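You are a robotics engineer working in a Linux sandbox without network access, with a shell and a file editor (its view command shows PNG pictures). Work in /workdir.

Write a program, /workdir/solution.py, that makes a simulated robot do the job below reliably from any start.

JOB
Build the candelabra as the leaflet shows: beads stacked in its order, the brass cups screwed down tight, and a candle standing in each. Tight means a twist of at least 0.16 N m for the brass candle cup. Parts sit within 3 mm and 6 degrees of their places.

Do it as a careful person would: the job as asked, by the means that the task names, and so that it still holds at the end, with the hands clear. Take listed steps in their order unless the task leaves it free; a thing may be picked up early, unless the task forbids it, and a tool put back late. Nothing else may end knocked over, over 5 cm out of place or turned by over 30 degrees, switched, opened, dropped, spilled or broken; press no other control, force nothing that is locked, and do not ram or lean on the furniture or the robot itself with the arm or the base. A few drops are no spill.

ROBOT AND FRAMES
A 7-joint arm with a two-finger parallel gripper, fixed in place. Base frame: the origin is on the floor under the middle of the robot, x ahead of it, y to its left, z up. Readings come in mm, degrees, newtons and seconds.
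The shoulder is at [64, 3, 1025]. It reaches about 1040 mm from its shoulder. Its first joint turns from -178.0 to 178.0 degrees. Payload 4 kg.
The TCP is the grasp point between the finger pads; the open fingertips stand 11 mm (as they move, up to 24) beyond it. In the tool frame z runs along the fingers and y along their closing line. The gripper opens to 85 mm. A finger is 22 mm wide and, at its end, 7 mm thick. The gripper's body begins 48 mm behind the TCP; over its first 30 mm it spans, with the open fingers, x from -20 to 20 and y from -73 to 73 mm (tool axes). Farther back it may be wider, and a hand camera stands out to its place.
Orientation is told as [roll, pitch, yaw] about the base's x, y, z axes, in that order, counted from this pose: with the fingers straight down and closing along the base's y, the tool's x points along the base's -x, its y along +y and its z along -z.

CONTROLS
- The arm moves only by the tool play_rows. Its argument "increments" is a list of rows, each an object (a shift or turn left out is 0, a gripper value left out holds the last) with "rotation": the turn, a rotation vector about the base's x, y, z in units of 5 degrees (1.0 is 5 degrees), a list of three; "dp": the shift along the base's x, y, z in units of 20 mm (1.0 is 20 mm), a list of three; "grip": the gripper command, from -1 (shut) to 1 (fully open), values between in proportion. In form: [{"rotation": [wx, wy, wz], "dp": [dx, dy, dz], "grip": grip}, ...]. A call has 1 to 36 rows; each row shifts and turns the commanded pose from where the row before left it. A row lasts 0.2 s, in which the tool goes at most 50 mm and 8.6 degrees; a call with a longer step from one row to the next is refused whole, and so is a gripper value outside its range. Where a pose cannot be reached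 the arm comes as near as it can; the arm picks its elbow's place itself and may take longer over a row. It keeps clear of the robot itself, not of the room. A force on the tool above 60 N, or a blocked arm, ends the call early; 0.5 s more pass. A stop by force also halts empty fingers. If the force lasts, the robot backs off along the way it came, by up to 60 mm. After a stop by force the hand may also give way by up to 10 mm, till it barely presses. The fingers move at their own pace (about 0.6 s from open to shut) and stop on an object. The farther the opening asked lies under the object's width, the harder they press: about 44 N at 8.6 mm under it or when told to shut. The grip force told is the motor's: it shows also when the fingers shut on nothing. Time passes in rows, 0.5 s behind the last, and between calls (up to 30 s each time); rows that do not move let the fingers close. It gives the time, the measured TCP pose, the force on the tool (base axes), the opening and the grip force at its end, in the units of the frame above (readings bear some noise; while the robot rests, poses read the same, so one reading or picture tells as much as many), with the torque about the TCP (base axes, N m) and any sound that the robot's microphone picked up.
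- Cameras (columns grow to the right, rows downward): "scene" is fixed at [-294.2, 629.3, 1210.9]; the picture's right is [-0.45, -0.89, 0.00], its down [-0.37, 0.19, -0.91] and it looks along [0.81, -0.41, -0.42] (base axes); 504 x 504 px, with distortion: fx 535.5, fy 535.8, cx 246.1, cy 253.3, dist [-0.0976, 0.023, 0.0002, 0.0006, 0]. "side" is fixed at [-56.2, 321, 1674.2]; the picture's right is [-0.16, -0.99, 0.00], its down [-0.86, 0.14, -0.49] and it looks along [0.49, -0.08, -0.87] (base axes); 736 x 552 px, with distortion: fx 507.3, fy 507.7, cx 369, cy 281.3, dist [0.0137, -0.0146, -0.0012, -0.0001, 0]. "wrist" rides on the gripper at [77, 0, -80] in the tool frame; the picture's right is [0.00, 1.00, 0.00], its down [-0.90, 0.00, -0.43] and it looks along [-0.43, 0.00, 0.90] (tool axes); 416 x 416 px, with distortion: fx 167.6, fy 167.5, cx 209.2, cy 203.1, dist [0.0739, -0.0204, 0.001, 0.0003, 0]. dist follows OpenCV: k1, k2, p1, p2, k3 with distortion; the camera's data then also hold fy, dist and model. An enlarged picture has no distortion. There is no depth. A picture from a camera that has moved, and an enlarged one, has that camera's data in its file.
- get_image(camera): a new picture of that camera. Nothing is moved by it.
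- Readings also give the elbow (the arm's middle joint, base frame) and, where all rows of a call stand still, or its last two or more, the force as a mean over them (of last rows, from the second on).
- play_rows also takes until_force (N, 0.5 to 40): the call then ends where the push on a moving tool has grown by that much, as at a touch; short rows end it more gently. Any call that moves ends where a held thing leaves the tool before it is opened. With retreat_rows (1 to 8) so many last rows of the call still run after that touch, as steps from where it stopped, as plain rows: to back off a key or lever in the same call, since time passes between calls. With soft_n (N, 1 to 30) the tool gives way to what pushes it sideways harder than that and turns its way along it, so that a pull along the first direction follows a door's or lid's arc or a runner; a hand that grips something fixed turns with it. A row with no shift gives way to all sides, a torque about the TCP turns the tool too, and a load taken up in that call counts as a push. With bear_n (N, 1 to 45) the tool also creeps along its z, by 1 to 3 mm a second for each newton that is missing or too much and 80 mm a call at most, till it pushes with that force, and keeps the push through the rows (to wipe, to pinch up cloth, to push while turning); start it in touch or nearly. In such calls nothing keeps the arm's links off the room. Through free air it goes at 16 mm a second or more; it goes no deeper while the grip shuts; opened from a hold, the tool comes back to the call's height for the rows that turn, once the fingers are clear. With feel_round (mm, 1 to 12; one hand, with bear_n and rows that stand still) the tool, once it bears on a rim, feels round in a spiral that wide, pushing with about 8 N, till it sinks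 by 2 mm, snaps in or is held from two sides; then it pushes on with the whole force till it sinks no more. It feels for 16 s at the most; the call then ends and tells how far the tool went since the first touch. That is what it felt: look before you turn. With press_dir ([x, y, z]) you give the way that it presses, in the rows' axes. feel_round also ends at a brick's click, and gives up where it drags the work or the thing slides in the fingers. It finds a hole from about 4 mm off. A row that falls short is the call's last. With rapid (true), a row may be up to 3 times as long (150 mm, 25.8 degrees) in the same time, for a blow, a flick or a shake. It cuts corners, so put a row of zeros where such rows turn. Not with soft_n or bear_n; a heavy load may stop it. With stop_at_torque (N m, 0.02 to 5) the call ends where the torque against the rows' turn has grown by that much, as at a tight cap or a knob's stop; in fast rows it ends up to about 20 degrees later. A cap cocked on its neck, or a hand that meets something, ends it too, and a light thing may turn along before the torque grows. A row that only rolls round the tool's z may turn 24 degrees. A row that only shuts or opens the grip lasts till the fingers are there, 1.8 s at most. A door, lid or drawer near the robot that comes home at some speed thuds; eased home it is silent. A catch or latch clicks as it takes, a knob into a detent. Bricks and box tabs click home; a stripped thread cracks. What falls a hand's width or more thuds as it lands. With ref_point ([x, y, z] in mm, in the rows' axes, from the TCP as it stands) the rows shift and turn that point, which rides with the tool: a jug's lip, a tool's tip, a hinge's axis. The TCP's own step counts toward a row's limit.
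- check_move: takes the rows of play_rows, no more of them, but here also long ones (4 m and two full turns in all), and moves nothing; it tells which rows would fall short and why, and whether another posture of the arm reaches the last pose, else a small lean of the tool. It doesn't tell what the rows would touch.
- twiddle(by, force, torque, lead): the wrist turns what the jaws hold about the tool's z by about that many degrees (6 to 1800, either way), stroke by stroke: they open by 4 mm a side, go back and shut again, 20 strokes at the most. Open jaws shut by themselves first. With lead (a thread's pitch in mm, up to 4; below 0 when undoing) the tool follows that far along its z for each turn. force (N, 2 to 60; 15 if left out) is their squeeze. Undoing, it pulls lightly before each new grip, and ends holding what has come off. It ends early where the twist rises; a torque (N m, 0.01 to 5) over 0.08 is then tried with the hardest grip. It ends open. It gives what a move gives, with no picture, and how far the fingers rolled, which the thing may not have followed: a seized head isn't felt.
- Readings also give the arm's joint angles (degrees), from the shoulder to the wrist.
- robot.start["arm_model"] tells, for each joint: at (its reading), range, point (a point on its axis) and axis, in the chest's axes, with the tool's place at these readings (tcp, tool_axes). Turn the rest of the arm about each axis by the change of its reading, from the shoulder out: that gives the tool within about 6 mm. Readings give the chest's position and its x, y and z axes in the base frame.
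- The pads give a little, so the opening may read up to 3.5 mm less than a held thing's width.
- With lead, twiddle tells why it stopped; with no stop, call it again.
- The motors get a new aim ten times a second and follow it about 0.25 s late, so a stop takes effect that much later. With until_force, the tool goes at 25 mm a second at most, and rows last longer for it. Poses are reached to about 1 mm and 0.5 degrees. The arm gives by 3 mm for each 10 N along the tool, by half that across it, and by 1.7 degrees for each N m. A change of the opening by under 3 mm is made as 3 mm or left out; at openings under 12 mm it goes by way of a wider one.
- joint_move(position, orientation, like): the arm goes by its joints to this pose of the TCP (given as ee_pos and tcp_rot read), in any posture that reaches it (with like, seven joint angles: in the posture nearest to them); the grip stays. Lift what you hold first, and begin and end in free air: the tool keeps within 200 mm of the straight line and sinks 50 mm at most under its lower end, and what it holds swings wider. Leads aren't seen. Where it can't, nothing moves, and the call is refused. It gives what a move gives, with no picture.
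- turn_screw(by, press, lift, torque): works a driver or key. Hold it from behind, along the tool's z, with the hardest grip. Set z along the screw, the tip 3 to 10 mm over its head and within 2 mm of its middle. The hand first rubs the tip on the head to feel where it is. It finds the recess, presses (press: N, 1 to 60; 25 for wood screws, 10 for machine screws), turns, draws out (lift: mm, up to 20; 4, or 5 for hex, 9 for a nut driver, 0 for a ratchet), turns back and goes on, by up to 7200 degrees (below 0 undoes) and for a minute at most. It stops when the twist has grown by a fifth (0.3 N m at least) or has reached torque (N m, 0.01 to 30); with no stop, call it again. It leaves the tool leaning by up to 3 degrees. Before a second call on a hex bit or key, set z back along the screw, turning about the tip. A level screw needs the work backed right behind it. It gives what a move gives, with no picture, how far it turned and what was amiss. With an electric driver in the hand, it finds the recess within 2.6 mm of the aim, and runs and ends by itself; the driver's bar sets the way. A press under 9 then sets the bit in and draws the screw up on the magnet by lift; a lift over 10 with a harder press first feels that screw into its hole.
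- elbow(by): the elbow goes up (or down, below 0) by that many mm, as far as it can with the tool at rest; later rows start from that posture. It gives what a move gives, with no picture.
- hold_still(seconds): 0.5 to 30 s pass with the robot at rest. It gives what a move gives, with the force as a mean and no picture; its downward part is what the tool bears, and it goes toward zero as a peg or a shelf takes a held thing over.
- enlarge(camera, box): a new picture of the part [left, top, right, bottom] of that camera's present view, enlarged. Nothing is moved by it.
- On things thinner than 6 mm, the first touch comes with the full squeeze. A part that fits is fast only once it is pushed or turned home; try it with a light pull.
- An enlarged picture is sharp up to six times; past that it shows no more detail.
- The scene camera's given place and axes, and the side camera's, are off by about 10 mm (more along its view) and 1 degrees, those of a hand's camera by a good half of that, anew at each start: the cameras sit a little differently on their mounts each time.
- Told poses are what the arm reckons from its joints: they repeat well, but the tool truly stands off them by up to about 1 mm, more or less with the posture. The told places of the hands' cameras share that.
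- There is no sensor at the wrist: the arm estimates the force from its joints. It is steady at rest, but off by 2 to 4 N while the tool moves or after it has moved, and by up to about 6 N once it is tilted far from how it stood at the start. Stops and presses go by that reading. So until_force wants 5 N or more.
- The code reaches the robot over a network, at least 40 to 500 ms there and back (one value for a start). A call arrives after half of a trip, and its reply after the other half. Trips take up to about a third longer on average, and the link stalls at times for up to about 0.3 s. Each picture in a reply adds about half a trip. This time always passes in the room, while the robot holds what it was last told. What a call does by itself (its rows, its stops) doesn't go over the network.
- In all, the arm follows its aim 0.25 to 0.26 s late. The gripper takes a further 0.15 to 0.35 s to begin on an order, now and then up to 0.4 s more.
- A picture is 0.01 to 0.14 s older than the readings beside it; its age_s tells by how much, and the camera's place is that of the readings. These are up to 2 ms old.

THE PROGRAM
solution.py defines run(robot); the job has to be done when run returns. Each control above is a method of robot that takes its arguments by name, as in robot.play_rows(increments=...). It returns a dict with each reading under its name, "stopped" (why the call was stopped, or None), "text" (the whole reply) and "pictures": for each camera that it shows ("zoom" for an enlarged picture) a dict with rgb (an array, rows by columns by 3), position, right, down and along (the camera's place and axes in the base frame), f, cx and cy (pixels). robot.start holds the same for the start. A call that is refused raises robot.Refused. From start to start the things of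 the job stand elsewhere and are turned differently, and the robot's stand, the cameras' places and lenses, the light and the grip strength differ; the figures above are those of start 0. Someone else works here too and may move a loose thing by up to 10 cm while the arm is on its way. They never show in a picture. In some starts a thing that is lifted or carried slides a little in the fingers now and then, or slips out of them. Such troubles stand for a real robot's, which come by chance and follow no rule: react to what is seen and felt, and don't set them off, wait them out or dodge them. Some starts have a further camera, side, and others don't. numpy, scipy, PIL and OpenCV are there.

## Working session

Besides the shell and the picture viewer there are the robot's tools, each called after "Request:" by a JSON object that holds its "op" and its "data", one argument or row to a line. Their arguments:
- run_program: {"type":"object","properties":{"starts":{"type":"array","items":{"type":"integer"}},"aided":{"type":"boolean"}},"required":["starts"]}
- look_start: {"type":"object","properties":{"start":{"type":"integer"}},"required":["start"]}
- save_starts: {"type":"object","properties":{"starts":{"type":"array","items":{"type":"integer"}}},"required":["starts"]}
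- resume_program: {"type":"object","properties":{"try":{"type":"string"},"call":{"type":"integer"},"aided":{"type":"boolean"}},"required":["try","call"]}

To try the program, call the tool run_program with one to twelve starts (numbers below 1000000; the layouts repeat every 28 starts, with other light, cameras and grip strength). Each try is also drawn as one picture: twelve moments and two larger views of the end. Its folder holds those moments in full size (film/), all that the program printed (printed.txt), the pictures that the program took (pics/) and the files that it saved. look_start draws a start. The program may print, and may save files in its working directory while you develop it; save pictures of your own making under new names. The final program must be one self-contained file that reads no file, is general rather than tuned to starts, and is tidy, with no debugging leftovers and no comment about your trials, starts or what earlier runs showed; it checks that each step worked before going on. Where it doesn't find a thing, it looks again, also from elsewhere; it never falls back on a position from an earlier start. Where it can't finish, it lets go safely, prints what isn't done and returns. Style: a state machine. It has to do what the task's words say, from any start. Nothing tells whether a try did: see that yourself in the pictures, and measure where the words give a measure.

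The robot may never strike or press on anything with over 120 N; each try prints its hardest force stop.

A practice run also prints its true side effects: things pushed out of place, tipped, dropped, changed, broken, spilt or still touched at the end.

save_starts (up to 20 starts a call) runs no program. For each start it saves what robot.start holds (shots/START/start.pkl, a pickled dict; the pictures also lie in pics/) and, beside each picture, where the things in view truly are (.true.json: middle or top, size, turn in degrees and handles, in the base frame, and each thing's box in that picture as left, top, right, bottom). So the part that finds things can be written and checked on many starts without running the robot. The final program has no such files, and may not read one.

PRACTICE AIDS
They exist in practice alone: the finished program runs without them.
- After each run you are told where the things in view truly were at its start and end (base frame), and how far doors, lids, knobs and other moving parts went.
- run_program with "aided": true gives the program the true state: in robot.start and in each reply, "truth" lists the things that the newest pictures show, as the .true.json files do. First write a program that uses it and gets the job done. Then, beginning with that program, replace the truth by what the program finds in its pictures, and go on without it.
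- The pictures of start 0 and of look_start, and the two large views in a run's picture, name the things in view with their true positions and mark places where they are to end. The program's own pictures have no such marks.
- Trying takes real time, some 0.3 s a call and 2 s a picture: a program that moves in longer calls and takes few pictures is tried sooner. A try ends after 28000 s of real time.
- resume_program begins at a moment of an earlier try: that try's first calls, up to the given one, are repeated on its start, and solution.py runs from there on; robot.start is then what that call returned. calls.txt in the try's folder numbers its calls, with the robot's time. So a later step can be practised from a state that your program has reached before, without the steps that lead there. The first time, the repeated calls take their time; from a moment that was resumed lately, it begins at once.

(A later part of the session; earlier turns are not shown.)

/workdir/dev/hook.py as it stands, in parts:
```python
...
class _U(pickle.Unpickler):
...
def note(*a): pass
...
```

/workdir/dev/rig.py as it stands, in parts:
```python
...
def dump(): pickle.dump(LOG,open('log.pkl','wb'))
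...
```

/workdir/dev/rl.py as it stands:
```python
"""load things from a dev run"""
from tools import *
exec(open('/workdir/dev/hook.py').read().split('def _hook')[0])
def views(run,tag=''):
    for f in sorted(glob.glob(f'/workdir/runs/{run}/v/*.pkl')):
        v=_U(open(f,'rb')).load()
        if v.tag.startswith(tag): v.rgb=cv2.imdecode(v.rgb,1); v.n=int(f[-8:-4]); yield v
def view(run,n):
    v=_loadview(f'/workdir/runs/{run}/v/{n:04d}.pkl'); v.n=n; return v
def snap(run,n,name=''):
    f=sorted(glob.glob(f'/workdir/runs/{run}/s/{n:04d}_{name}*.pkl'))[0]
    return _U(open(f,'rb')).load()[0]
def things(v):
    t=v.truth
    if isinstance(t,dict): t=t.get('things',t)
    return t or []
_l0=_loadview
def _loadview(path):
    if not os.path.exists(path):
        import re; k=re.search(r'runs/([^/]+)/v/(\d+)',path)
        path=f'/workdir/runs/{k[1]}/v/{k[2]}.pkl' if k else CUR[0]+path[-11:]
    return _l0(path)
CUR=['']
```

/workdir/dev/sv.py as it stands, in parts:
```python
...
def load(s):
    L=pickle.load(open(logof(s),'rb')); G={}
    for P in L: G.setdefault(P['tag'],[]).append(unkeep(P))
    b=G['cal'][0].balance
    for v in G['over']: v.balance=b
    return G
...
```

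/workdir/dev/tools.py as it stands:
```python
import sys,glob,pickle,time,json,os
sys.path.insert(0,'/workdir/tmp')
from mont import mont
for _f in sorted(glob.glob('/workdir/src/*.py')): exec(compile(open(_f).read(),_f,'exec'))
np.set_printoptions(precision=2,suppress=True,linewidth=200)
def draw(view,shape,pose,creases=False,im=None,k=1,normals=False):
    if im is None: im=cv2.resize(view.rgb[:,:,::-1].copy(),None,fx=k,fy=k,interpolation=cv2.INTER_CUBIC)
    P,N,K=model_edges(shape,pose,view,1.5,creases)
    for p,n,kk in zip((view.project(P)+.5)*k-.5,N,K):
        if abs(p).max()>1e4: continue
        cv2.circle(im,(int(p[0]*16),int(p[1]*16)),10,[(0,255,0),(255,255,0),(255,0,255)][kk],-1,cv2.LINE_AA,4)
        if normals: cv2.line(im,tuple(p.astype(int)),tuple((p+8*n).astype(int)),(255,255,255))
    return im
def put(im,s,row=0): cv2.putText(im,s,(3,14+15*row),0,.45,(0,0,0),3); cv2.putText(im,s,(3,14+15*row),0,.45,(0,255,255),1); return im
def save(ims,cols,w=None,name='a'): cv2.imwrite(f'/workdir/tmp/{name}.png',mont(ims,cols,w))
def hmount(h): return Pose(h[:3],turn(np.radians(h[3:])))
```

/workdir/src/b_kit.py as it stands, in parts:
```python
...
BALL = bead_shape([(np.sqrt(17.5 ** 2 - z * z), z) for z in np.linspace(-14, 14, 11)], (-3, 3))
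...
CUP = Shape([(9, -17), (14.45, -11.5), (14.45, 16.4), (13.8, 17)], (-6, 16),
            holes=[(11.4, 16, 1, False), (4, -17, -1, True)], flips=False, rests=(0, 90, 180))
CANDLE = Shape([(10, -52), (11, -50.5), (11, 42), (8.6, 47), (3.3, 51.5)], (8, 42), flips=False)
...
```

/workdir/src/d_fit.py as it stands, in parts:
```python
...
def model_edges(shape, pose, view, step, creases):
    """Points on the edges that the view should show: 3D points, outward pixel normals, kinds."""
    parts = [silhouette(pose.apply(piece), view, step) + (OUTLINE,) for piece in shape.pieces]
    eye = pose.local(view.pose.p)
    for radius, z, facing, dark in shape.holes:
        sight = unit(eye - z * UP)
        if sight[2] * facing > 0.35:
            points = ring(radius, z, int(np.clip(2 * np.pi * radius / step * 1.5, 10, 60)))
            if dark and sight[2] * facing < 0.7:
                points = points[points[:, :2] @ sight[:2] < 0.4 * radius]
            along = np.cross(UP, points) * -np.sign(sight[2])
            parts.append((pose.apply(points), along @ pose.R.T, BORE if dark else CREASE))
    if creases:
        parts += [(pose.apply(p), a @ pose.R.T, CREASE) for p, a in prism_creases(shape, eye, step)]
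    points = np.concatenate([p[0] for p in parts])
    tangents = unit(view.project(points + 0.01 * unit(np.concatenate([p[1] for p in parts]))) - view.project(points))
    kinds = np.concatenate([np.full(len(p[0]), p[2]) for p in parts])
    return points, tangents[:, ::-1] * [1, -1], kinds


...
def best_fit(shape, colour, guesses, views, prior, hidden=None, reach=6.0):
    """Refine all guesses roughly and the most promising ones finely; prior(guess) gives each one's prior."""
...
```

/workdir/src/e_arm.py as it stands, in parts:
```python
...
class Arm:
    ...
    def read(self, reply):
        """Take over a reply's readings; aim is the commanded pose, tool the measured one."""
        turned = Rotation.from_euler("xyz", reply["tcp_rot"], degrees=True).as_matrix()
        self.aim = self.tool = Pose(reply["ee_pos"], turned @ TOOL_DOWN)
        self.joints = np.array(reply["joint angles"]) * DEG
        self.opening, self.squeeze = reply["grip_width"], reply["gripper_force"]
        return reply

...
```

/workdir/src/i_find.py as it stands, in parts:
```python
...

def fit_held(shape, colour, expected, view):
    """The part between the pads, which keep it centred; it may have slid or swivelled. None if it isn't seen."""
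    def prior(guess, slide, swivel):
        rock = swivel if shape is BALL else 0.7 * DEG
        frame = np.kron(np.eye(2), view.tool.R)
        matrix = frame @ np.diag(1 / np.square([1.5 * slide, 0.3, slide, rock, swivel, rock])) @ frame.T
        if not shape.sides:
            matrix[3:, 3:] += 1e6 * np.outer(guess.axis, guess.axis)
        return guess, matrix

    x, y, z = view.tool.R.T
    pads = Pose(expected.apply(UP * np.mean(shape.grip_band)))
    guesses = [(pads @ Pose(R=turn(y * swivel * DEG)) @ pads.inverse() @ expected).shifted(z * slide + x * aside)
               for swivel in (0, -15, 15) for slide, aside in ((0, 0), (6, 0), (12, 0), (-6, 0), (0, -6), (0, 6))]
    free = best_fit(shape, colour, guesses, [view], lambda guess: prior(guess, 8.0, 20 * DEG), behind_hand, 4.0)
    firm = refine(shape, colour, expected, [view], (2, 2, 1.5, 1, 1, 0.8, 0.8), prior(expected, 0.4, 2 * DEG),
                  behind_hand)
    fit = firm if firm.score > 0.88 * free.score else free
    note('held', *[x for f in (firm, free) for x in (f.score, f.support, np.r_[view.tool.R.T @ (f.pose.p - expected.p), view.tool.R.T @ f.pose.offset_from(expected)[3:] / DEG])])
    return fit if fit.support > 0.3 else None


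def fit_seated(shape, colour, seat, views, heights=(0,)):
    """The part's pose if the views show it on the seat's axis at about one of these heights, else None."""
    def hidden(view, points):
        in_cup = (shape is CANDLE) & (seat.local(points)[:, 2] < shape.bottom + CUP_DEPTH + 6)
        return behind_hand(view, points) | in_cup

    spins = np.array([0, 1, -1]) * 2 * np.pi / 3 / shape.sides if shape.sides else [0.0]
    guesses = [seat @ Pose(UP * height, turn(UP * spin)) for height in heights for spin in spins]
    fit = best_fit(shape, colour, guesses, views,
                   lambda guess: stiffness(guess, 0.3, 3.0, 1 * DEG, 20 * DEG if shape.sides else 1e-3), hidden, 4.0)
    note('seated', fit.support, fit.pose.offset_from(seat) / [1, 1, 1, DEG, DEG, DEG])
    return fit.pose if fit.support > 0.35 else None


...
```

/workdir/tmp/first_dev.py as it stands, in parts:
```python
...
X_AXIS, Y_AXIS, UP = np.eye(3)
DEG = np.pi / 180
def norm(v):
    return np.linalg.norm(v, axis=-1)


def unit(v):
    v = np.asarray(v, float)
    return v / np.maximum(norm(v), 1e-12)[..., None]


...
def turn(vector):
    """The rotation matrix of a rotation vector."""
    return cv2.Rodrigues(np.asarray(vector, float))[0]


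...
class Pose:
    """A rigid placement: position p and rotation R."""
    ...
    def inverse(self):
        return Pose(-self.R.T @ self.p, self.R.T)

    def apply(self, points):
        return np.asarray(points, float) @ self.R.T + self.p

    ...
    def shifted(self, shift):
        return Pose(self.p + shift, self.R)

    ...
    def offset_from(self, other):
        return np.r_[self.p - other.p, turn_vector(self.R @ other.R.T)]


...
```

View /workdir/tmp/a.png

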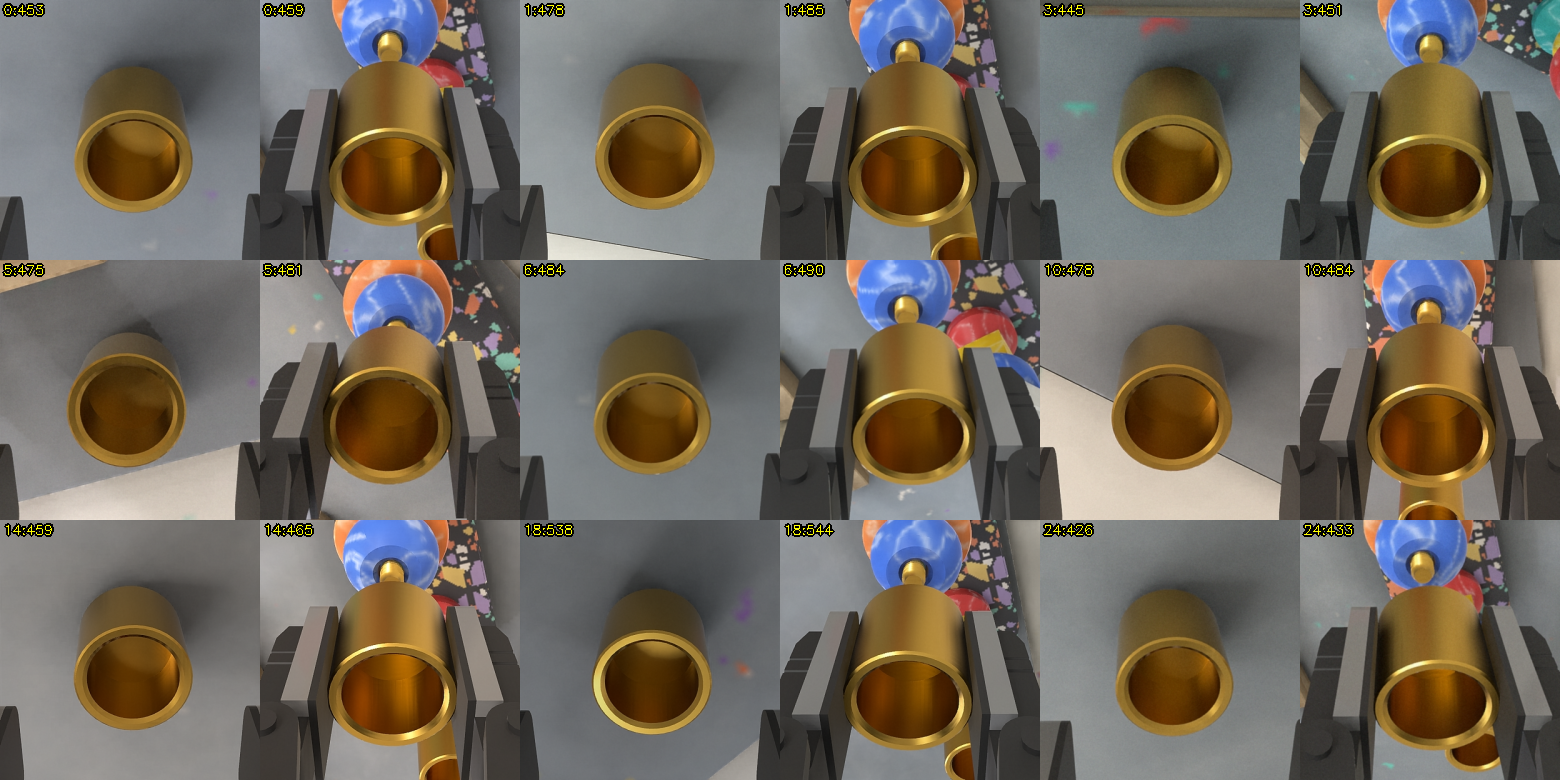

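```bash
cd /workdir/dev; cat > t22.py <<'EOF'
from rl import *
from rl import _U
import re
out=[]
for s in (0,1,3,5,6,10,14,15,18,19,23,24):
    run=f'021_start{s}'
    lines=open(f'../runs/{run}/log.txt').read().split('\n')
    for i,l in enumerate(lines):
        if ' picture carry ' in l and lines[i+1].startswith('  . held'):
            n=int(l.split()[0][1:]); name=l.split(' picture carry ')[1].strip()
            if name=='cup': continue
            v=_U(open(f'../runs/{run}/v/{n:04d}.pkl','rb')).load()
            T=[t for t in things(v) if t['name'].startswith(name)]
            if not T: print(s,n,name,'no truth'); continue
            t=min(T,key=lambda t:norm(np.array(t['centre'])-v.subject))
            d=v.tool.R.T@(np.array(t['centre'])-v.subject)
            nums=[float(x) for x in re.findall(r'-?\d+\.?\d*',lines[i+1])]
            firm,free=np.array(nums[:8]),np.array(nums[8:])
            ch='firm' if firm[0]>0.88*free[0] else 'free'
            f=firm if ch=='firm' else free
            out.append((s,n,name,d,f[2:5]-d,ch))
            if name=='candle': d=d-v.tool.R.T@UP*0
            if ch=='free' or norm(d)>2 and name!='candle': print(s,n,name,'true',d,'tilt',t.get('tilt'),ch,'firm',firm[:2],firm[2:5],'free',free[:2],free[2:5],free[6])
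for kind in ('cone','ball','disc','cube','hexagon','candle'):
    D=np.array([o[3] for o in out if kind in o[2] and o[5]=='firm']); E=np.array([o[4] for o in out if kind in o[2] and o[5]=='firm'])
    print(kind,len(D),'true-expected',np.median(D,0),D.std(0),'fit-true',np.median(E,0),E.std(0))
print(t)
EOF
python t22.py
```

```text
0 220 green cube true [ 0.29 -0.56  3.  ] tilt 0 free firm [32.81  0.49] [0.43 0.07 0.26] free [76.58  0.81] [-1.32  0.16  3.07] 0.54
0 240 blue disc true [ 1.17 -1.32 -1.55] tilt 2 free firm [48.01  0.72] [-0.05  0.15 -0.23] free [55.44  0.71] [ 0.64  0.19 -1.03] -0.96
0 282 white hexagon true [ 1.58 -0.17 -1.33] tilt 2 free firm [45.32  0.73] [ 0.04  0.16 -0.19] free [55.87  0.83] [ 0.67  0.19 -0.99] -0.76
0 304 blue ball true [ 0.59 -1.17  1.08] tilt 1 free firm [32.29  0.75] [ 0.07 -0.08  0.19] free [42.18  0.78] [-0.84 -0.11  1.5 ] 0.28
1 52 teal cone true [-0.91 -0.68 -0.7 ] tilt 2 free firm [15.16  0.53] [-0.12 -0.02 -0.25] free [45.93  0.73] [ 1.93  0.07 -1.85] -6.32
1 55 teal cone true [-2.36  0.2   0.39] tilt 5 firm firm [40.88  0.71] [-0.13 -0.01  0.05] free [40.19  0.71] [-0.32 -0.01  0.25] 0.14
1 75 purple hexagon true [ 0.69 -1.48 -1.14] tilt 1 free firm [62.35  0.8 ] [-0.7   0.16 -0.42] free [71.39  0.81] [-0.13  0.14 -1.3 ] -0.08
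1 95 red cone true [ 2.01 -1.4  -0.1 ] tilt 0 free firm [21.68  0.6 ] [ 0.3   0.21 -0.1 ] free [50.36  0.81] [ 1.69  0.34 -1.55] -1.07
1 114 yellow ball true [-0.15 -1.38 -1.38] tilt 180 free firm [11.98  0.55] [-0.2   0.11 -0.18] free [24.8   0.68] [ 0.79  0.13 -1.76] -6.23
1 117 yellow ball true [-2.35 -0.85  0.21] tilt 173 free firm [29.26  0.74] [-0.5   0.12 -0.15] free [37.85  0.77] [-0.62  0.14 -0.1 ] 7.0
1 120 yellow ball true [-1.72 -1.35  0.18] tilt 178 firm firm [25.77  0.71] [0.01 0.09 0.03] free [26.81  0.68] [-0.21  0.12  0.34] -6.69
1 161 yellow cube true [ 0.77 -0.97 -1.64] tilt 1 free firm [39.41  0.52] [-0.45  0.18 -0.31] free [70.66  0.81] [ 0.91  0.2  -2.46] -0.26
1 181 red disc true [-0.29 -1.5  -1.93] tilt 2 free firm [52.33  0.74] [-0.5   0.13 -0.42] free [73.42  0.75] [ 0.37  0.16 -1.81] 1.15
1 201 green cube true [ 0.36 -2.09 -0.71] tilt 2 firm firm [55.45  0.78] [-0.59  0.17 -0.21] free [55.02  0.77] [-0.84  0.17 -0.01] -0.49
1 221 blue disc true [-1.91 -1.35 -1.42] tilt 2 free firm [4.54 0.44] [-1.46  0.09 -0.39] free [53.81  0.82] [-0.9   0.31 -2.46] -0.07
1 540 candle true [-0.96 -0.91  0.03] tilt 0 free firm [50.88  0.78] [ 0.12 -0.06 -0.05] free [61.79  0.9 ] [ 0.92 -0.07 -2.02] -0.03
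1 580 candle true [-1.09 -0.82 -0.56] tilt 1 free firm [39.18  0.69] [-0.49  0.29 -0.16] free [50.36  0.83] [-0.63  0.19 -0.93] 0.14
3 54 teal cone true [ 0.49 -0.39  1.15] tilt 1 free firm [22.94  0.73] [-0.14  0.25 -0.15] free [29.    0.78] [ 0.2   0.28 -0.24] -2.77
3 82 purple hexagon true [ 0.85 -0.61  0.01] tilt 1 free firm [61.15  0.96] [-0.35  0.24 -0.27] free [75.99  0.96] [ 0.18  0.31 -0.92] -0.61
3 177 yellow cube true [ 0.79 -0.41  0.22] tilt 1 free firm [37.1   0.65] [-0.18  0.33 -0.17] free [43.51  0.73] [ 0.23  0.38 -0.64] -0.14
3 197 red disc true [-0.78 -0.51 -0.21] tilt 2 free firm [50.27  0.78] [-0.68  0.15 -0.23] free [66.55  0.77] [-0.42  0.17 -0.79] 4.08
3 218 green cube true [ 0.22 -0.22 -0.89] tilt 1 free firm [29.37  0.55] [-0.79  0.27 -0.39] free [45.08  0.72] [-0.23  0.34 -1.32] -0.07
3 239 blue disc true [ 0.59 -0.57  3.81] tilt 1 free firm [-17.64   0.21] [ 0.88 -0.06  0.24] free [43.64  0.76] [0.44 0.35 2.81] 0.91
5 45 teal cone true [-1.23 -0.71  2.01] tilt 2 free firm [30.13  0.5 ] [0.16 0.02 0.18] free [51.69  0.76] [-1.04  0.16  2.12] -0.61
5 167 red disc true [1.86 0.64 1.5 ] tilt 2 free firm [-7.87  0.27] [0.87 0.02 0.21] free [47.84  0.76] [0.32 0.36 3.06] -0.23
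5 187 green cube true [-0.03  0.13  0.17] tilt 0 free firm [14.46  0.58] [-0.67  0.2  -0.14] free [23.52  0.74] [-1.48 -0.04  4.94] 14.51
5 189 green cube true [ 1.77  0.03 -5.31] tilt 14 free firm [21.55  0.61] [ 0.23 -0.03  0.07] free [32.25  0.85] [ 0.03  0.13 -3.63] -14.78
5 191 green cube true [ 0.23  0.33 -1.35] tilt 1 free firm [18.84  0.59] [-0.9   0.12 -0.23] free [27.32  0.77] [-0.89  0.    3.42] 14.15
5 193 green cube true [ 1.11 -0.97 -4.1 ] tilt 14 free firm [17.98  0.66] [-0.01 -0.19 -0.05] free [31.88  0.87] [-0.05 -0.11 -3.94] -13.45
5 195 green cube true [ 0.12 -0.15 -0.63] tilt 0 free firm [26.41  0.71] [-0.35 -0.01 -0.07] free [30.62  0.74] [-0.87 -0.09  2.19] 5.58
5 197 green cube true [ 0.94 -0.47 -2.64] tilt 6 firm firm [27.32  0.7 ] [-0.47 -0.09 -0.18] free [30.06  0.79] [-0.46 -0.03 -1.89] -6.01
5 571 candle true [-0.2  -0.7  -0.29] tilt 1 free firm [32.72  0.65] [-0.48 -0.19 -0.18] free [41.21  0.75] [-1.04 -0.13  0.19] 0.25
6 252 orange disc true [-0.1  -0.87 -0.37] tilt 2 free firm [52.99  0.81] [-0.2   0.29 -0.04] free [63.87  0.79] [ 0.21  0.33 -0.77] 4.25
6 273 white hexagon true [-0.26 -0.19  6.65] tilt 2 free firm [-25.43   0.08] [0.57 0.05 0.17] free [47.4   0.81] [-0.41  0.48  6.19] 0.52
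10 54 teal cone true [0.64 1.18 0.55] tilt 1 free firm [15.38  0.49] [0.21 0.31 0.02] free [26.    0.63] [ 1.43  0.43 -1.46] 1.61
10 75 purple hexagon true [-0.29  0.12 -0.6 ] tilt 1 free firm [54.19  0.7 ] [-0.94  0.04 -0.44] free [68.67  0.84] [-0.37  0.08 -1.51] -0.45
10 115 yellow ball true [-0.27 -0.09  0.13] tilt 1 free firm [42.33  0.62] [-0.5   0.16 -0.23] free [50.36  0.71] [ 0.07  0.16 -1.33] -0.27
10 174 red disc true [ 0.14  0.07 -0.15] tilt 1 free firm [42.42  0.66] [-0.16  0.08 -0.24] free [65.77  0.71] [ 0.77  0.21 -1.75] 2.39
10 195 green cube true [-0.61  0.16 -0.79] tilt 1 free firm [55.5   0.74] [-0.94  0.24 -0.48] free [69.88  0.82] [-0.39  0.29 -1.43] 0.49
10 236 orange disc true [ 0.66  0.62 -0.29] tilt 0 free firm [43.53  0.72] [-0.2   0.03 -0.27] free [72.27  0.82] [ 0.86  0.15 -1.97] 2.45
10 295 white hexagon true [0.48 0.72 0.16] tilt 2 free firm [62.59  0.81] [-0.41 -0.03 -0.41] free [79.84  0.82] [ 0.39 -0.04 -1.64] -0.56
10 316 blue ball true [ 0.94 -0.08 -0.24] tilt 1 free firm [42.6   0.62] [-0.39  0.09 -0.29] free [57.52  0.73] [ 0.68  0.11 -2.01] -0.04
10 562 candle true [-0.64  0.13  1.06] tilt 0 free firm [42.48  0.67] [-0.25 -0.11 -0.13] free [48.94  0.83] [ 3.49  0.06 -5.61] -2.49
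10 613 candle true [-4.7   0.29  9.21] tilt 5 free firm [28.36  0.62] [0.31 0.09 0.17] free [49.13  0.78] [0.24 0.05 2.72] 1.67
10 651 candle true [-4.62 -0.85  7.15] tilt 4 free firm [48.62  0.8 ] [ 0.04 -0.16  0.05] free [60.85  0.77] [-2.03 -0.16  2.79] 1.93
14 113 yellow ball true [ 0.12 -0.16 -0.46] tilt 0 free firm [46.08  0.67] [-0.56  0.14 -0.28] free [54.1   0.76] [ 0.14  0.18 -1.55] 0.03
14 217 blue disc true [-0.08 -0.03  0.34] tilt 2 free firm [54.22  0.78] [-0.12  0.11 -0.28] free [63.32  0.79] [ 0.45  0.18 -1.11] -0.25
14 258 white hexagon true [-2.25 -0.22  3.62] tilt 2 free firm [32.05  0.47] [-0.27  0.01  0.01] free [70.06  0.78] [-1.93 -0.01  2.71] 3.77
18 75 purple hexagon true [ 0.09 -0.2  -0.5 ] tilt 0 free firm [53.31  0.79] [-0.84 -0.04 -0.55] free [78.82  0.86] [-0.11  0.03 -1.71] 0.75
18 95 red cone true [-0.3  -0.12  0.74] tilt 1 free firm [43.37  0.76] [-0.47  0.11 -0.37] free [53.93  0.81] [ 0.28  0.21 -1.33] -1.47
18 116 yellow ball true [-0.01  0.55  0.44] tilt 1 free firm [41.8   0.57] [-0.43  0.13 -0.3 ] free [56.97  0.69] [ 0.51  0.19 -1.7 ] -0.06
18 138 pink ball true [ 0.57 -0.18  0.4 ] tilt 1 free firm [30.04  0.44] [-0.47  0.09 -0.31] free [47.89  0.68] [ 0.56  0.19 -1.82] -0.21
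18 160 yellow cube true [-0.04 -0.28 -0.16] tilt 1 free firm [38.21  0.52] [-0.63 -0.01 -0.4 ] free [64.18  0.77] [ 0.36 -0.01 -1.92] 0.05
18 219 blue disc true [-0.07  0.33  0.9 ] tilt 0 free firm [58.91  0.76] [-0.12  0.18 -0.23] free [74.13  0.76] [ 0.67  0.26 -1.3 ] 2.24
18 239 orange disc true [ 0.45 -0.21 -0.38] tilt 0 free firm [54.89  0.78] [-0.66 -0.1  -0.46] free [74.78  0.77] [ 0.2  -0.08 -1.77] 2.0
18 277 white hexagon true [ 0.78 -0.29 -1.45] tilt 178 free firm [31.73  0.71] [-0.28 -0.   -0.37] free [62.57  0.83] [ 0.86  0.12 -2.13] -0.27
18 305 blue ball true [ 0.54  0.66 -0.59] tilt 0 free firm [42.79  0.59] [-0.48  0.11 -0.34] free [61.46  0.77] [ 0.54  0.22 -1.76] 0.28
19 48 teal cone true [-2.21  0.82  1.65] tilt 12 free firm [19.91  0.64] [-0.17  0.19  0.07] free [32.71  0.75] [-1.02  0.35  1.17] -1.13
19 68 purple hexagon true [-1.09  0.16  1.68] tilt 9 free firm [3.14 0.38] [0.14 0.01 0.2 ] free [33.79  0.82] [-1.16  0.22  2.48] 2.56
19 89 red cone true [-1.35  0.3   1.48] tilt 11 free firm [27.14  0.85] [0.09 0.33 0.11] free [34.54  0.89] [-0.36  0.41  0.89] -0.87
19 110 yellow ball true [-2.03  0.34  0.6 ] tilt 11 free firm [15.52  0.66] [-0.12 -0.02  0.14] free [28.12  0.73] [-1.23  0.02  1.62] 0.27
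19 154 yellow cube true [-5.36  0.75  4.  ] tilt 168 free firm [6.05 0.38] [-0.67  0.08 -0.22] free [30.85  0.7 ] [-3.91  0.36  3.18] -1.1
19 177 red disc true [-2.52 -0.47  1.91] tilt 10 free firm [-0.    0.43] [0.07 0.09 0.26] free [33.4   0.79] [-1.77 -0.22  1.99] 8.66
19 212 green cube true [-1.58 -0.07  2.37] tilt 11 free firm [-2.02  0.44] [0.45 0.   0.3 ] free [24.91  0.77] [-1.07  0.09  2.72] -0.79
19 219 green cube true [-0.89 -0.72  0.2 ] tilt 10 free firm [20.85  0.71] [-0.06 -0.12  0.03] free [24.81  0.83] [-1.31 -0.05  1.43] 0.73
19 240 blue disc true [-2.04  0.22  1.5 ] tilt 13 free firm [9.37 0.53] [0.13 0.02 0.27] free [32.06  0.83] [-1.07  0.15  1.63] 8.62
19 281 orange disc true [-3.72  0.59  4.01] tilt 13 free firm [-3.55  0.37] [-0.14  0.04 -0.04] free [32.34  0.83] [-2.39  0.06  3.39] 9.52
19 302 orange disc true [-2.4  -0.19  3.36] tilt 12 free firm [-8.98  0.3 ] [-0.04  0.02  0.02] free [33.07  0.74] [-1.88  0.21  3.2 ] -0.27
19 324 white hexagon true [-0.29 -0.16  0.06] tilt 11 free firm [31.42  0.76] [-0.52  0.15 -0.16] free [37.52  0.86] [-0.35  0.15 -0.75] 2.18
19 345 blue ball true [-1.5  -0.48  0.98] tilt 10 free firm [14.47  0.77] [0.44 0.03 0.29] free [22.31  0.8 ] [-0.07  0.07  1.19] 33.06
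19 348 blue ball true [-1.12 -0.35 -0.12] tilt 33 free firm [13.58  0.73] [-0.08  0.08  0.08] free [17.1   0.71] [-0.4   0.08  0.25] 17.05
19 367 blue ball true [-2.8   0.54  1.04] tilt 12 free firm [9.34 0.66] [-0.15  0.02  0.1 ] free [26.23  0.74] [-1.52  0.13  1.52] -9.62
19 370 blue ball true [-1.36 -0.35  0.39] tilt 4 free firm [19.33  0.72] [-0.24  0.02  0.02] free [36.15  0.78] [-0.75  0.04  0.53] 7.85
23 76 purple hexagon true [-0.52  0.83  0.52] tilt 1 free firm [26.83  0.55] [0.18 0.26 0.16] free [49.66  0.83] [-0.91  0.44  1.67] 2.31
24 75 purple hexagon true [-0.69  0.98  3.09] tilt 1 free firm [-2.66  0.34] [0.92 0.   0.29] free [57.36  0.84] [-0.75  0.25  3.83] 1.75
24 98 red cone true [-0.32  0.4   0.65] tilt 0 free firm [45.98  0.75] [0.66 0.13 0.43] free [57.16  0.81] [0.16 0.17 1.22] -0.14
24 200 green cube true [-1.22 -0.4   3.52] tilt 1 free firm [9.57 0.44] [ 0.91 -0.04  0.37] free [46.08  0.73] [-2.12  0.1   5.09] 2.47
24 203 green cube true [ 0.97 -0.81 -1.87] tilt 1 firm firm [42.98  0.72] [ 0.12 -0.09  0.06] free [42.54  0.72] [ 0.05 -0.07  0.18] -0.0
24 243 orange disc true [-0.93 -0.13 -2.35] tilt 0 free firm [44.07  0.81] [-1.19  0.05 -0.59] free [60.54  0.83] [-0.48  0.06 -1.78] 2.75
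cone 15 true-expected [ 0.03 -0.19  0.3 ] [0.87 0.5  0.48] fit-true [-0.15  0.31 -0.32] [0.77 0.47 0.56]
ball 25 true-expected [ 0.18 -0.3  -0.22] [0.66 0.51 0.57] fit-true [-0.35  0.29  0.1 ] [0.72 0.5  0.51]
disc 18 true-expected [-0.12 -0.24 -0.1 ] [0.78 0.51 0.5 ] fit-true [-0.23  0.3   0.12] [0.8  0.5  0.47]
cube 13 true-expected [ 0.55 -0.16 -0.36] [0.42 0.75 1.05] fit-true [-0.74  0.39  0.25] [0.38 0.72 1.03]
hexagon 10 true-expected [ 0.21 -0.22  0.22] [0.55 0.56 0.44] fit-true [-0.3   0.36 -0.34] [0.41 0.63 0.53]
candle 34 true-expected [-0.39  0.02  0.91] [1.88 0.49 3.22] fit-true [ 0.34  0.08 -0.99] [2.09 0.51 3.14]
{'name': 'candle', 'centre': [606.0, 249.0, 1004.0], 'size': [22.0, 22.0, 104.0], 'yaw': -13.0, 'tilt': 0, 'foot_top_z': [952.0, 1056.0]}
```

```bash
cd /workdir; python - <<'EOF'
import re
p='src/i_find.py'; s=open(p).read()
a=s.index('def fit_held'); b=s.index('def fit_seated')
s=s[:a]+'''def fit_held(shape, colour, expected, view):
    """The part between the pads, or None if it isn't seen there.

    One picture tells little along its line of sight, so the simplest account that fits is taken:
    the part sits as expected, or it has slid up or down, or it has also shifted and swivelled.
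    """
    def fit(guesses, shift, rise, swivel):
        rock = swivel if shape is BALL else 0.7 * DEG
        lever = np.eye(6)
        lever[:3, 3:] = np.cross(np.eye(3), pads.p - expected.p).T
        yields = np.zeros((2, 2, 3, 3))
        yields[0, 0] = (np.outer(x, x) + np.outer(z, z)) * shift ** 2 + np.outer(y, y) * 0.3 ** 2
        yields[0, 0] += np.outer(down, down) * rise ** 2
        yields[1, 1] = np.eye(3) * rock ** 2 + np.outer(y, y) * swivel ** 2
        matrix = lever.T @ np.linalg.inv(yields.swapaxes(1, 2).reshape(6, 6)) @ lever
        matrix[3:, 3:] += 1e6 * np.outer(expected.axis, expected.axis) * (not shape.sides)
        return best_fit(shape, colour, guesses, [view], lambda guess: (guess, matrix), behind_hand,
                        4.0 if rise > 1 else 2.0)

    x, y, z = view.tool.R.T
    down = unit(y * y[2] - UP)
    pads = Pose(expected.apply(UP * np.mean(shape.grip_band)))
    swivelled = [pads @ Pose(R=turn(y * swivel * DEG)) @ pads.inverse() @ expected for swivel in (0, -15, 15)]
    firm = fit([expected], 0.5, 0.0, 1.5 * DEG)
    slid = fit([expected.shifted(down * slide) for slide in (0, 4, 8, 12, -4, -8)], 0.4, 8.0, 1.5 * DEG)
    free = fit([pose.shifted(z * slide + x * aside) for pose in swivelled
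                for slide, aside in ((0, 0), (6, 0), (12, 0), (-6, 0), (0, -6), (0, 6))], 8.0, 8.0, 20 * DEG)
    note('held', *[x for f in (firm, slid, free) for x in (f.score, f.support, np.r_[view.tool.R.T @ (f.pose.p - expected.p), view.tool.R.T @ f.pose.offset_from(expected)[3:] / DEG])])
    best = max((firm, slid, free), key=lambda fit: fit.score * (1.0 if fit is firm else 0.85 if fit is slid else 0.6))
    return best if best.support > 0.3 else None


'''+s[b:]
open(p,'w').write(s)
p='src/b_kit.py'; s=open(p).read()
s=s.replace("holes=[(11.4, 16, 1, False), (4, -17, -1, True)]","holes=[(11.4, 16, 1, False), (11.4, -3.3, 1, False), (4, -17, -1, True)]")
open(p,'w').write(s)
p='src/d_fit.py'; s=open(p).read()
s=s.replace('''            along = np.cross(UP, points) * -np.sign(sight[2])
''','''            if not dark:
                mouth = points + (eye - points) * (shape.top - z) / (eye[2] - z)
                points = points[norm(mouth[:, :2]) < radius + 1 - 2 * (z < 0)]
            along = np.cross(UP, points) * -np.sign(sight[2])
''')
open(p,'w').write(s)
EOF
cd dev; cat > t23.py <<'EOF'
from rl import *
from rl import _U
import tools
NOTE=[]
tools.note=lambda *a:NOTE.append(a)
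rows=[]
only=sys.argv[1:] 
for s in (0,1,3,5,6,10,14,15,18,19,23,24):
    run=f'021_start{s}'
    lines=open(f'../runs/{run}/log.txt').read().split('\n')
    prev=None; first=False
    for i,l in enumerate(lines):
        if l.startswith('--- '):
            st=l.split()[1]
            if st=='carry': first=prev=='pick'; n0=int(l.split('call ')[1].split(',')[0])
            prev=st
        if ' picture carry ' in l and lines[i+1].startswith('  . held') and first:
            first=False
            n=int(l.split()[0][1:]); name=l.split(' picture carry ')[1].strip()
            if only and not any(o in name for o in only): continue
            v=view(run,n); job=snap(run,n0,'carry'); exp=v.tool@job.hold.inverse()
            T=[t for t in things(v) if t['name'].startswith(name)]
            d=None
            if T: d=np.array(min(T,key=lambda t:norm(np.array(t['centre'])-exp.p))['centre'])-exp.p
            f=fit_held(job.part.shape,job.part.colour,exp,v); a=NOTE[-1]
            sc=np.array(a[1::3],float); ch=['firm','slid','free'][np.argmax(sc*[1,.85,.6])]
            e=f.pose.p-exp.p if f else None
            rows.append((s,n,name,ch,d,e,[v.tool.R@x[:3] for x in a[3::3]],sc))
            if ch!='firm' or f is None or name=='cup' and only: print(s,n,name,ch,sc.round(),'sup',np.round(a[2::3],2),'fit',e,'sw',[round(x[4],1) for x in a[3::3]],'true',d)
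pickle.dump(rows,open('/workdir/tmp/held.pkl','wb'))
EOF
time python t23.py
```

```text
0 220 green cube slid [51. 70. 76.] sup [0.6 0.8 0.8] fit [-0.02 -0.25 -1.59] sw [np.float64(-0.5), np.float64(0.5), np.float64(0.5)] true [ 0.12  0.91 -2.22]
0 240 blue disc slid [46. 55. 55.] sup [0.7  0.71 0.7 ] fit [ 0.15 -0.14  1.22] sw [np.float64(-0.8), np.float64(-0.4), np.float64(-0.8)] true [0.27 1.46 1.93]
0 304 blue ball slid [32. 39. 41.] sup [0.73 0.77 0.76] fit [-0.06 -0.23 -1.08] sw [np.float64(-0.1), np.float64(0.1), np.float64(0.1)] true [ 0.38  1.02 -0.67]
0 399 cup slid [34. 42. 42.] sup [0.64 0.65 0.65] fit [0.06 0.01 1.69] sw [np.float64(-0.6), np.float64(-0.8), np.float64(-1.0)] true None
1 52 teal cone slid [18. 40. 46.] sup [0.58 0.73 0.72] fit [-0.36  0.08  1.94] sw [np.float64(-0.2), np.float64(-0.4), np.float64(-6.4)] true [-0.64  1.06 -0.08]
1 95 red cone slid [29. 51. 53.] sup [0.62 0.82 0.83] fit [0.49 0.54 2.04] sw [np.float64(-0.7), np.float64(-0.4), np.float64(-1.0)] true [-0.5   2.6   1.32]
1 114 yellow ball slid [14. 27. 26.] sup [0.64 0.68 0.66] fit [ 0.23 -0.05  2.01] sw [np.float64(0.3), np.float64(-0.0), np.float64(-5.9)] true [-0.79  1.29  1.27]
1 161 yellow cube slid [46. 67. 72.] sup [0.68 0.79 0.82] fit [0.31 0.12 1.82] sw [np.float64(0.7), np.float64(0.1), np.float64(-0.3)] true [-0.33  1.22  1.6 ]
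1 181 red disc slid [60. 71. 73.] sup [0.75 0.75 0.75] fit [ 0.19 -0.07  1.24] sw [np.float64(-0.3), np.float64(0.4), np.float64(1.2)] true [-0.99  1.12  1.76]
1 221 blue disc slid [25. 56. 55.] sup [0.61 0.81 0.82] fit [-0.1  -0.2   2.59] sw [np.float64(-0.6), np.float64(0.1), np.float64(-0.2)] true [-1.52  1.19  1.2 ]
1 360 cup slid [36. 44. 43.] sup [0.59 0.57 0.56] fit [ 0.04 -0.22  2.02] sw [np.float64(-0.6), np.float64(-0.8), np.float64(-1.2)] true None
1 467 cup free [1. 6. 9.] sup [0.35 0.4  0.43] fit [ 0.02  0.04 -1.14] sw [np.float64(0.5), np.float64(-0.3), np.float64(-2.7)] true None
1 540 candle slid [50. 59. 61.] sup [0.77 0.85 0.91] fit [0.13 0.17 0.8 ] sw [np.float64(0.1), np.float64(0.3), np.float64(-0.2)] true [-1.45  0.17 -0.56]
1 580 candle slid [39. 48. 50.] sup [0.71 0.82 0.83] fit [-0.   -0.23  1.78] sw [np.float64(-0.3), np.float64(-0.2), np.float64(-0.0)] true [-1.31  0.04  0.3 ]
3 54 teal cone slid [29. 35. 36.] sup [0.77 0.79 0.8 ] fit [ 0.25 -0.06  0.96] sw [np.float64(-0.7), np.float64(-0.4), np.float64(-3.4)] true [ 1.2   1.29 -0.46]
3 239 blue disc free [ 6. 16. 50.] sup [0.43 0.46 0.77] fit [ 1.49  0.8  -2.31] sw [np.float64(0.2), np.float64(-0.1), np.float64(0.7)] true [ 1.3   1.94 -3.22]
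6 273 white hexagon slid [12. 63. 63.] sup [0.48 0.83 0.82] fit [-0.07 -0.17 -3.76] sw [np.float64(-0.9), np.float64(0.3), np.float64(0.1)] true [ 0.38  0.79 -4.14]
10 174 red disc slid [43. 54. 66.] sup [0.66 0.64 0.71] fit [0.23 0.01 1.01] sw [np.float64(-0.0), np.float64(0.7), np.float64(2.5)] true [0.17 0.05 0.25]
10 236 orange disc slid [45. 67. 72.] sup [0.74 0.82 0.81] fit [ 0.18 -0.09  1.39] sw [np.float64(-0.1), np.float64(0.9), np.float64(2.4)] true [ 0.66 -0.4   0.35]
10 295 white hexagon slid [61. 74. 79.] sup [0.8  0.81 0.82] fit [ 0.26 -0.06  1.43] sw [np.float64(-0.3), np.float64(-0.3), np.float64(-0.5)] true [ 1.09 -0.59  0.01]
10 316 blue ball slid [45. 54. 58.] sup [0.63 0.74 0.77] fit [ 0.22 -0.1   1.18] sw [np.float64(0.6), np.float64(-0.0), np.float64(-0.0)] true [ 0.73  0.41 -0.05]
10 336 cup slid [24. 34. 39.] sup [0.53 0.6  0.61] fit [0.06 0.29 1.22] sw [np.float64(-0.3), np.float64(-0.4), np.float64(-0.5)] true None
10 391 cup slid [27. 34. 28.] sup [0.64 0.78 0.63] fit [ 0.18 -0.01  1.4 ] sw [np.float64(-0.4), np.float64(0.1), np.float64(5.6)] true None
10 408 cup free [ 1.  5. 20.] sup [0.09 0.38 0.63] fit [-3.19  1.06 -8.37] sw [np.float64(0.5), np.float64(0.4), np.float64(9.2)] true None
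10 429 cup slid [28. 43. 42.] sup [0.51 0.59 0.58] fit [ 0.03 -0.03  2.18] sw [np.float64(-0.2), np.float64(-0.3), np.float64(-0.5)] true None
10 484 cup slid [26. 31. 32.] sup [0.46 0.48 0.47] fit [0.21 0.11 1.43] sw [np.float64(-0.5), np.float64(-0.6), np.float64(-0.9)] true None
10 562 candle slid [42. 51. 50.] sup [0.66 0.75 0.83] fit [0.2  0.14 1.39] sw [np.float64(0.4), np.float64(0.4), np.float64(-2.2)] true [ 0.03 -0.09 -0.18]
14 113 yellow ball slid [46. 55. 54.] sup [0.7  0.78 0.76] fit [ 0.18 -0.13  1.54] sw [np.float64(0.9), np.float64(0.2), np.float64(0.4)] true [0.09 0.32 0.63]
18 75 purple hexagon slid [63. 78. 78.] sup [0.82 0.86 0.86] fit [ 0.1  -0.12  1.63] sw [np.float64(0.0), np.float64(0.4), np.float64(0.6)] true [0.12 0.16 0.43]
18 116 yellow ball slid [48. 57. 58.] sup [0.67 0.69 0.68] fit [ 0.19 -0.06  1.18] sw [np.float64(0.8), np.float64(-0.0), np.float64(0.0)] true [ 0.23 -0.39 -0.64]
18 138 pink ball slid [36. 48. 49.] sup [0.54 0.67 0.69] fit [ 0.16 -0.04  1.41] sw [np.float64(0.9), np.float64(-0.1), np.float64(-0.1)] true [ 0.27  0.57 -0.4 ]
18 160 yellow cube slid [42. 63. 63.] sup [0.59 0.77 0.77] fit [ 0.2  -0.04  1.75] sw [np.float64(0.7), np.float64(0.1), np.float64(0.1)] true [-0.06 -0.08  0.15]
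18 199 green cube slid [20. 27. 27.] sup [0.77 0.77 0.77] fit [-0.25  0.06  1.27] sw [np.float64(0.4), np.float64(0.6), np.float64(0.7)] true [ 0.59 -0.46  0.2 ]
18 305 blue ball slid [48. 63. 64.] sup [0.74 0.83 0.78] fit [ 0.18 -0.07  1.49] sw [np.float64(1.0), np.float64(0.1), np.float64(0.3)] true [ 0.66 -0.16  0.68]
18 384 cup free [-20. -18.  25.] sup [0.11 0.17 0.73] fit [-2.45  4.2   1.29] sw [np.float64(0.2), np.float64(0.0), np.float64(21.5)] true None
18 509 cup free [-1.  5. 19.] sup [0.37 0.4  0.64] fit [-1.54 -0.97  1.45] sw [np.float64(-1.3), np.float64(-0.4), np.float64(1.9)] true None
18 619 candle slid [37. 46. 41.] sup [0.69 0.79 0.72] fit [-0.03  0.04  0.98] sw [np.float64(0.1), np.float64(-0.0), np.float64(-0.8)] true [-0.03 -0.23 -0.65]
19 48 teal cone slid [31. 37. 39.] sup [0.78 0.81 0.8 ] fit [0.38 0.13 0.76] sw [np.float64(-0.7), np.float64(-0.6), np.float64(-1.1)] true [ 0.17 -0.53  0.46]
19 154 yellow cube slid [35. 52. 53.] sup [0.65 0.7  0.68] fit [ 0.32  0.07 -2.66] sw [np.float64(0.2), np.float64(-1.1), np.float64(-1.7)] true [-0.27 -0.13 -3.11]
19 345 blue ball slid [13. 18. 22.] sup [0.75 0.75 0.82] fit [ 0.26  0.03 -1.87] sw [np.float64(-0.3), np.float64(0.1), np.float64(39.0)] true [-0.8  -0.35 -1.51]
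24 75 purple hexagon slid [ 1. 55. 57.] sup [0.36 0.83 0.83] fit [ 0.06 -0.24 -4.11] sw [np.float64(-0.3), np.float64(0.9), np.float64(1.7)] true [ 0.45 -0.89 -3.55]
24 200 green cube slid [12. 41. 46.] sup [0.38 0.7  0.77] fit [ 0.1  -0.13 -3.89] sw [np.float64(-0.2), np.float64(0.7), np.float64(2.1)] true [-0.24 -0.19 -3.81]
24 243 orange disc slid [40. 51. 60.] sup [0.76 0.81 0.84] fit [-0.12 -0.21  1.9 ] sw [np.float64(0.2), np.float64(1.6), np.float64(2.9)] true [-0.87 -0.37  2.33]
real	0m36.632s
user	0m36.029s
sys	0m0.611s
```

```bash
cd /workdir; for s in 0 1 3 5 6 10 14 18 24; do awk -v s=$s '/\. held/{h=$0} /^--- mount/{m=1} /\. entered/{if(m){print s, h, $0; m=0}}' runs/021_start$s/log.txt; done | sed 's/  */ /g' | cut -c1-170
```

```text
0 . held 43.0 0.69 [ 0.17 0.09 0.05 0.11 0.09 -0. ] 43.58 0.69 [ 0.25 0.09 -0.01 0.1 0.16 -0. ] . entered 1.99
0 . held 29.4 0.58 [-0.73 0. -0.48 0.02 -0.36 -0. ] 41.71 0.65 [ 0.1 0.03 -1.67 -0.05 -1.05 -0. ] . entered 1.74
0 . held 38.88 0.69 [-0.17 0.09 -0.15 0.04 -0.74 -0. ] 39.76 0.65 [ 0.08 0.09 -0.49 0.04 -1.13 -0. ] . entered 2.57
1 . held 43.61 0.62 [-0.44 -0.04 -0.15 -0.03 -0.81 0. ] 44.72 0.63 [-0.58 -0.03 -0.1 -0.02 -1.23 0. ] . entered 1.42
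1 . held 36.96 0.61 [-0.73 0.06 -0.45 -0.06 -0.34 -0.01] 42.97 0.57 [-0.25 0.01 -1.26 -0.07 -1.06 -0.01] . entered 1.81
1 . held 25.19 0.5 [-0.39 -0.03 -0.35 -0.11 0.11 0. ] 39.41 0.54 [ 0.7 -0.08 -1.78 -0.16 -0.45 0. ] . entered 1.65
3 . held 41.4 0.64 [-0.2 0.28 -0.25 0.36 -0.43 0.06] 41.13 0.6 [ 0.49 0.24 -1.04 0.2 -1.74 0.06] . entered 3.05
3 . held 37.89 0.69 [ 0.09 0.13 -0.1 0.18 0.4 0. ] 40.48 0.67 [ 0.59 0.1 -0.57 0.18 0.46 0.02] . entered 2.56
3 . held 40.43 0.75 [ 0.02 0.18 -0.17 0.13 -0.24 -0. ] 44.14 0.75 [ 0.55 0.17 -0.71 0.07 -0.37 -0. ] . entered 2.64
5 . held 38.34 0.66 [ 0.14 0.43 0.02 0.55 -0.52 0.1 ] 38.38 0.66 [ 0.35 0.43 -0.24 0.49 -0.95 0.09] . entered 1.77
5 . held 35.25 0.62 [-0.93 0.29 -0.4 0.4 -0.23 0.07] 40.65 0.63 [-0.86 0.31 -0.77 0.32 -1.42 0.06] . entered 1.34
5 . held 40.1 0.61 [-0.36 -0.12 -0.08 -0.14 -0.55 -0.02] 42.12 0.64 [-0.79 -0.11 0.23 -0.21 -1.05 -0.02] . entered 1.02
6 . held 34.17 0.64 [-0.08 0.29 -0.13 0.21 -0.8 -0. ] 39.91 0.68 [ 0.34 0.31 -0.68 0.21 -1.38 0.04] . entered 1.84
6 . held 41.54 0.68 [-0.22 -0.04 0.05 -0.13 0.29 -0. ] 43.54 0.71 [-0.64 -0.04 0.46 -0.09 0.29 -0.03] . entered 1.65
6 . held 35.73 0.64 [-0.13 0.28 -0.21 0.26 -0.14 -0. ] 38.06 0.62 [ 0.51 0.26 -0.94 0.21 -0.33 0.05] . entered 2.16
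10 . held 19.12 0.44 [-0.49 0.15 -0.38 0.21 0.06 -0. ] 41.11 0.67 [ 0.72 0.19 -2.21 0.23 -0.75 -0. ] . entered 1.58
10 . held 16.64 0.56 [ 0.31 -0.36 0.13 -0.33 -0.22 0. ] 24.96 0.64 [-0.04 -0.48 0.73 -0.41 -0.33 0. ] . entered 1.98
10 . held 22.77 0.46 [-0.38 0.2 -0.31 0.23 -0.17 -0. ] 30.73 0.47 [ 0.37 0.23 -1.41 0.22 -0.86 0. ] . entered 1.17
14 . held 36.21 0.56 [ 0.03 -0.18 -0.06 -0.28 -0.74 -0.05] 36.92 0.55 [ 0.25 -0.17 -0.37 -0.28 -0.95 -0.05] . entered 2.04
14 . held 42.77 0.68 [ 0.43 0.07 0.27 0.15 -0.68 0. ] 43.34 0.67 [ 0.24 0.08 0.53 0.17 -0.64 0.03] . entered 1.09
14 . held 35.95 0.6 [ 0.19 -0.18 -0. -0.17 -0.96 0. ] 37.73 0.58 [ 0.43 -0.18 -0.28 -0.12 -1.3 0. ] . entered 1.94
18 . held 40.48 0.73 [-0.61 0.18 -0.44 0.21 -0.18 0.04] 47.92 0.7 [-0.23 0.21 -1.04 0.21 -0.6 0.01] . entered 2.11
18 . held 30.23 0.72 [-0.16 -0.11 -0.12 0.01 1.12 -0.01] 31.97 0.75 [ 0.25 -0.14 -0.56 0.01 1.58 -0.06] . entered 2.09
18 . held 17.12 0.38 [-0.98 0.12 -0.54 0.05 0.2 0. ] 38.62 0.57 [-0.28 0.19 -1.81 0.05 -0.7 -0. ] . entered 1.88
24 . held 27.51 0.5 [-0.6 0.23 -0.38 0.24 -0.64 -0. ] 30.02 0.52 [-0.33 0.22 -0.8 0.27 -1.39 -0. ] . entered 2.56
24 . held 41.31 0.64 [-0.39 0.01 -0.16 0.05 0.1 0. ] 41.25 0.64 [-0.45 0.01 -0.16 0.04 -0.04 0.03] . entered 1.82
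24 . held 31.19 0.53 [-0.44 0.24 -0.14 0.25 0.34 0. ] 33.91 0.55 [-0.99 0.26 0.26 0.24 0.19 -0.06] . entered 1.98
```

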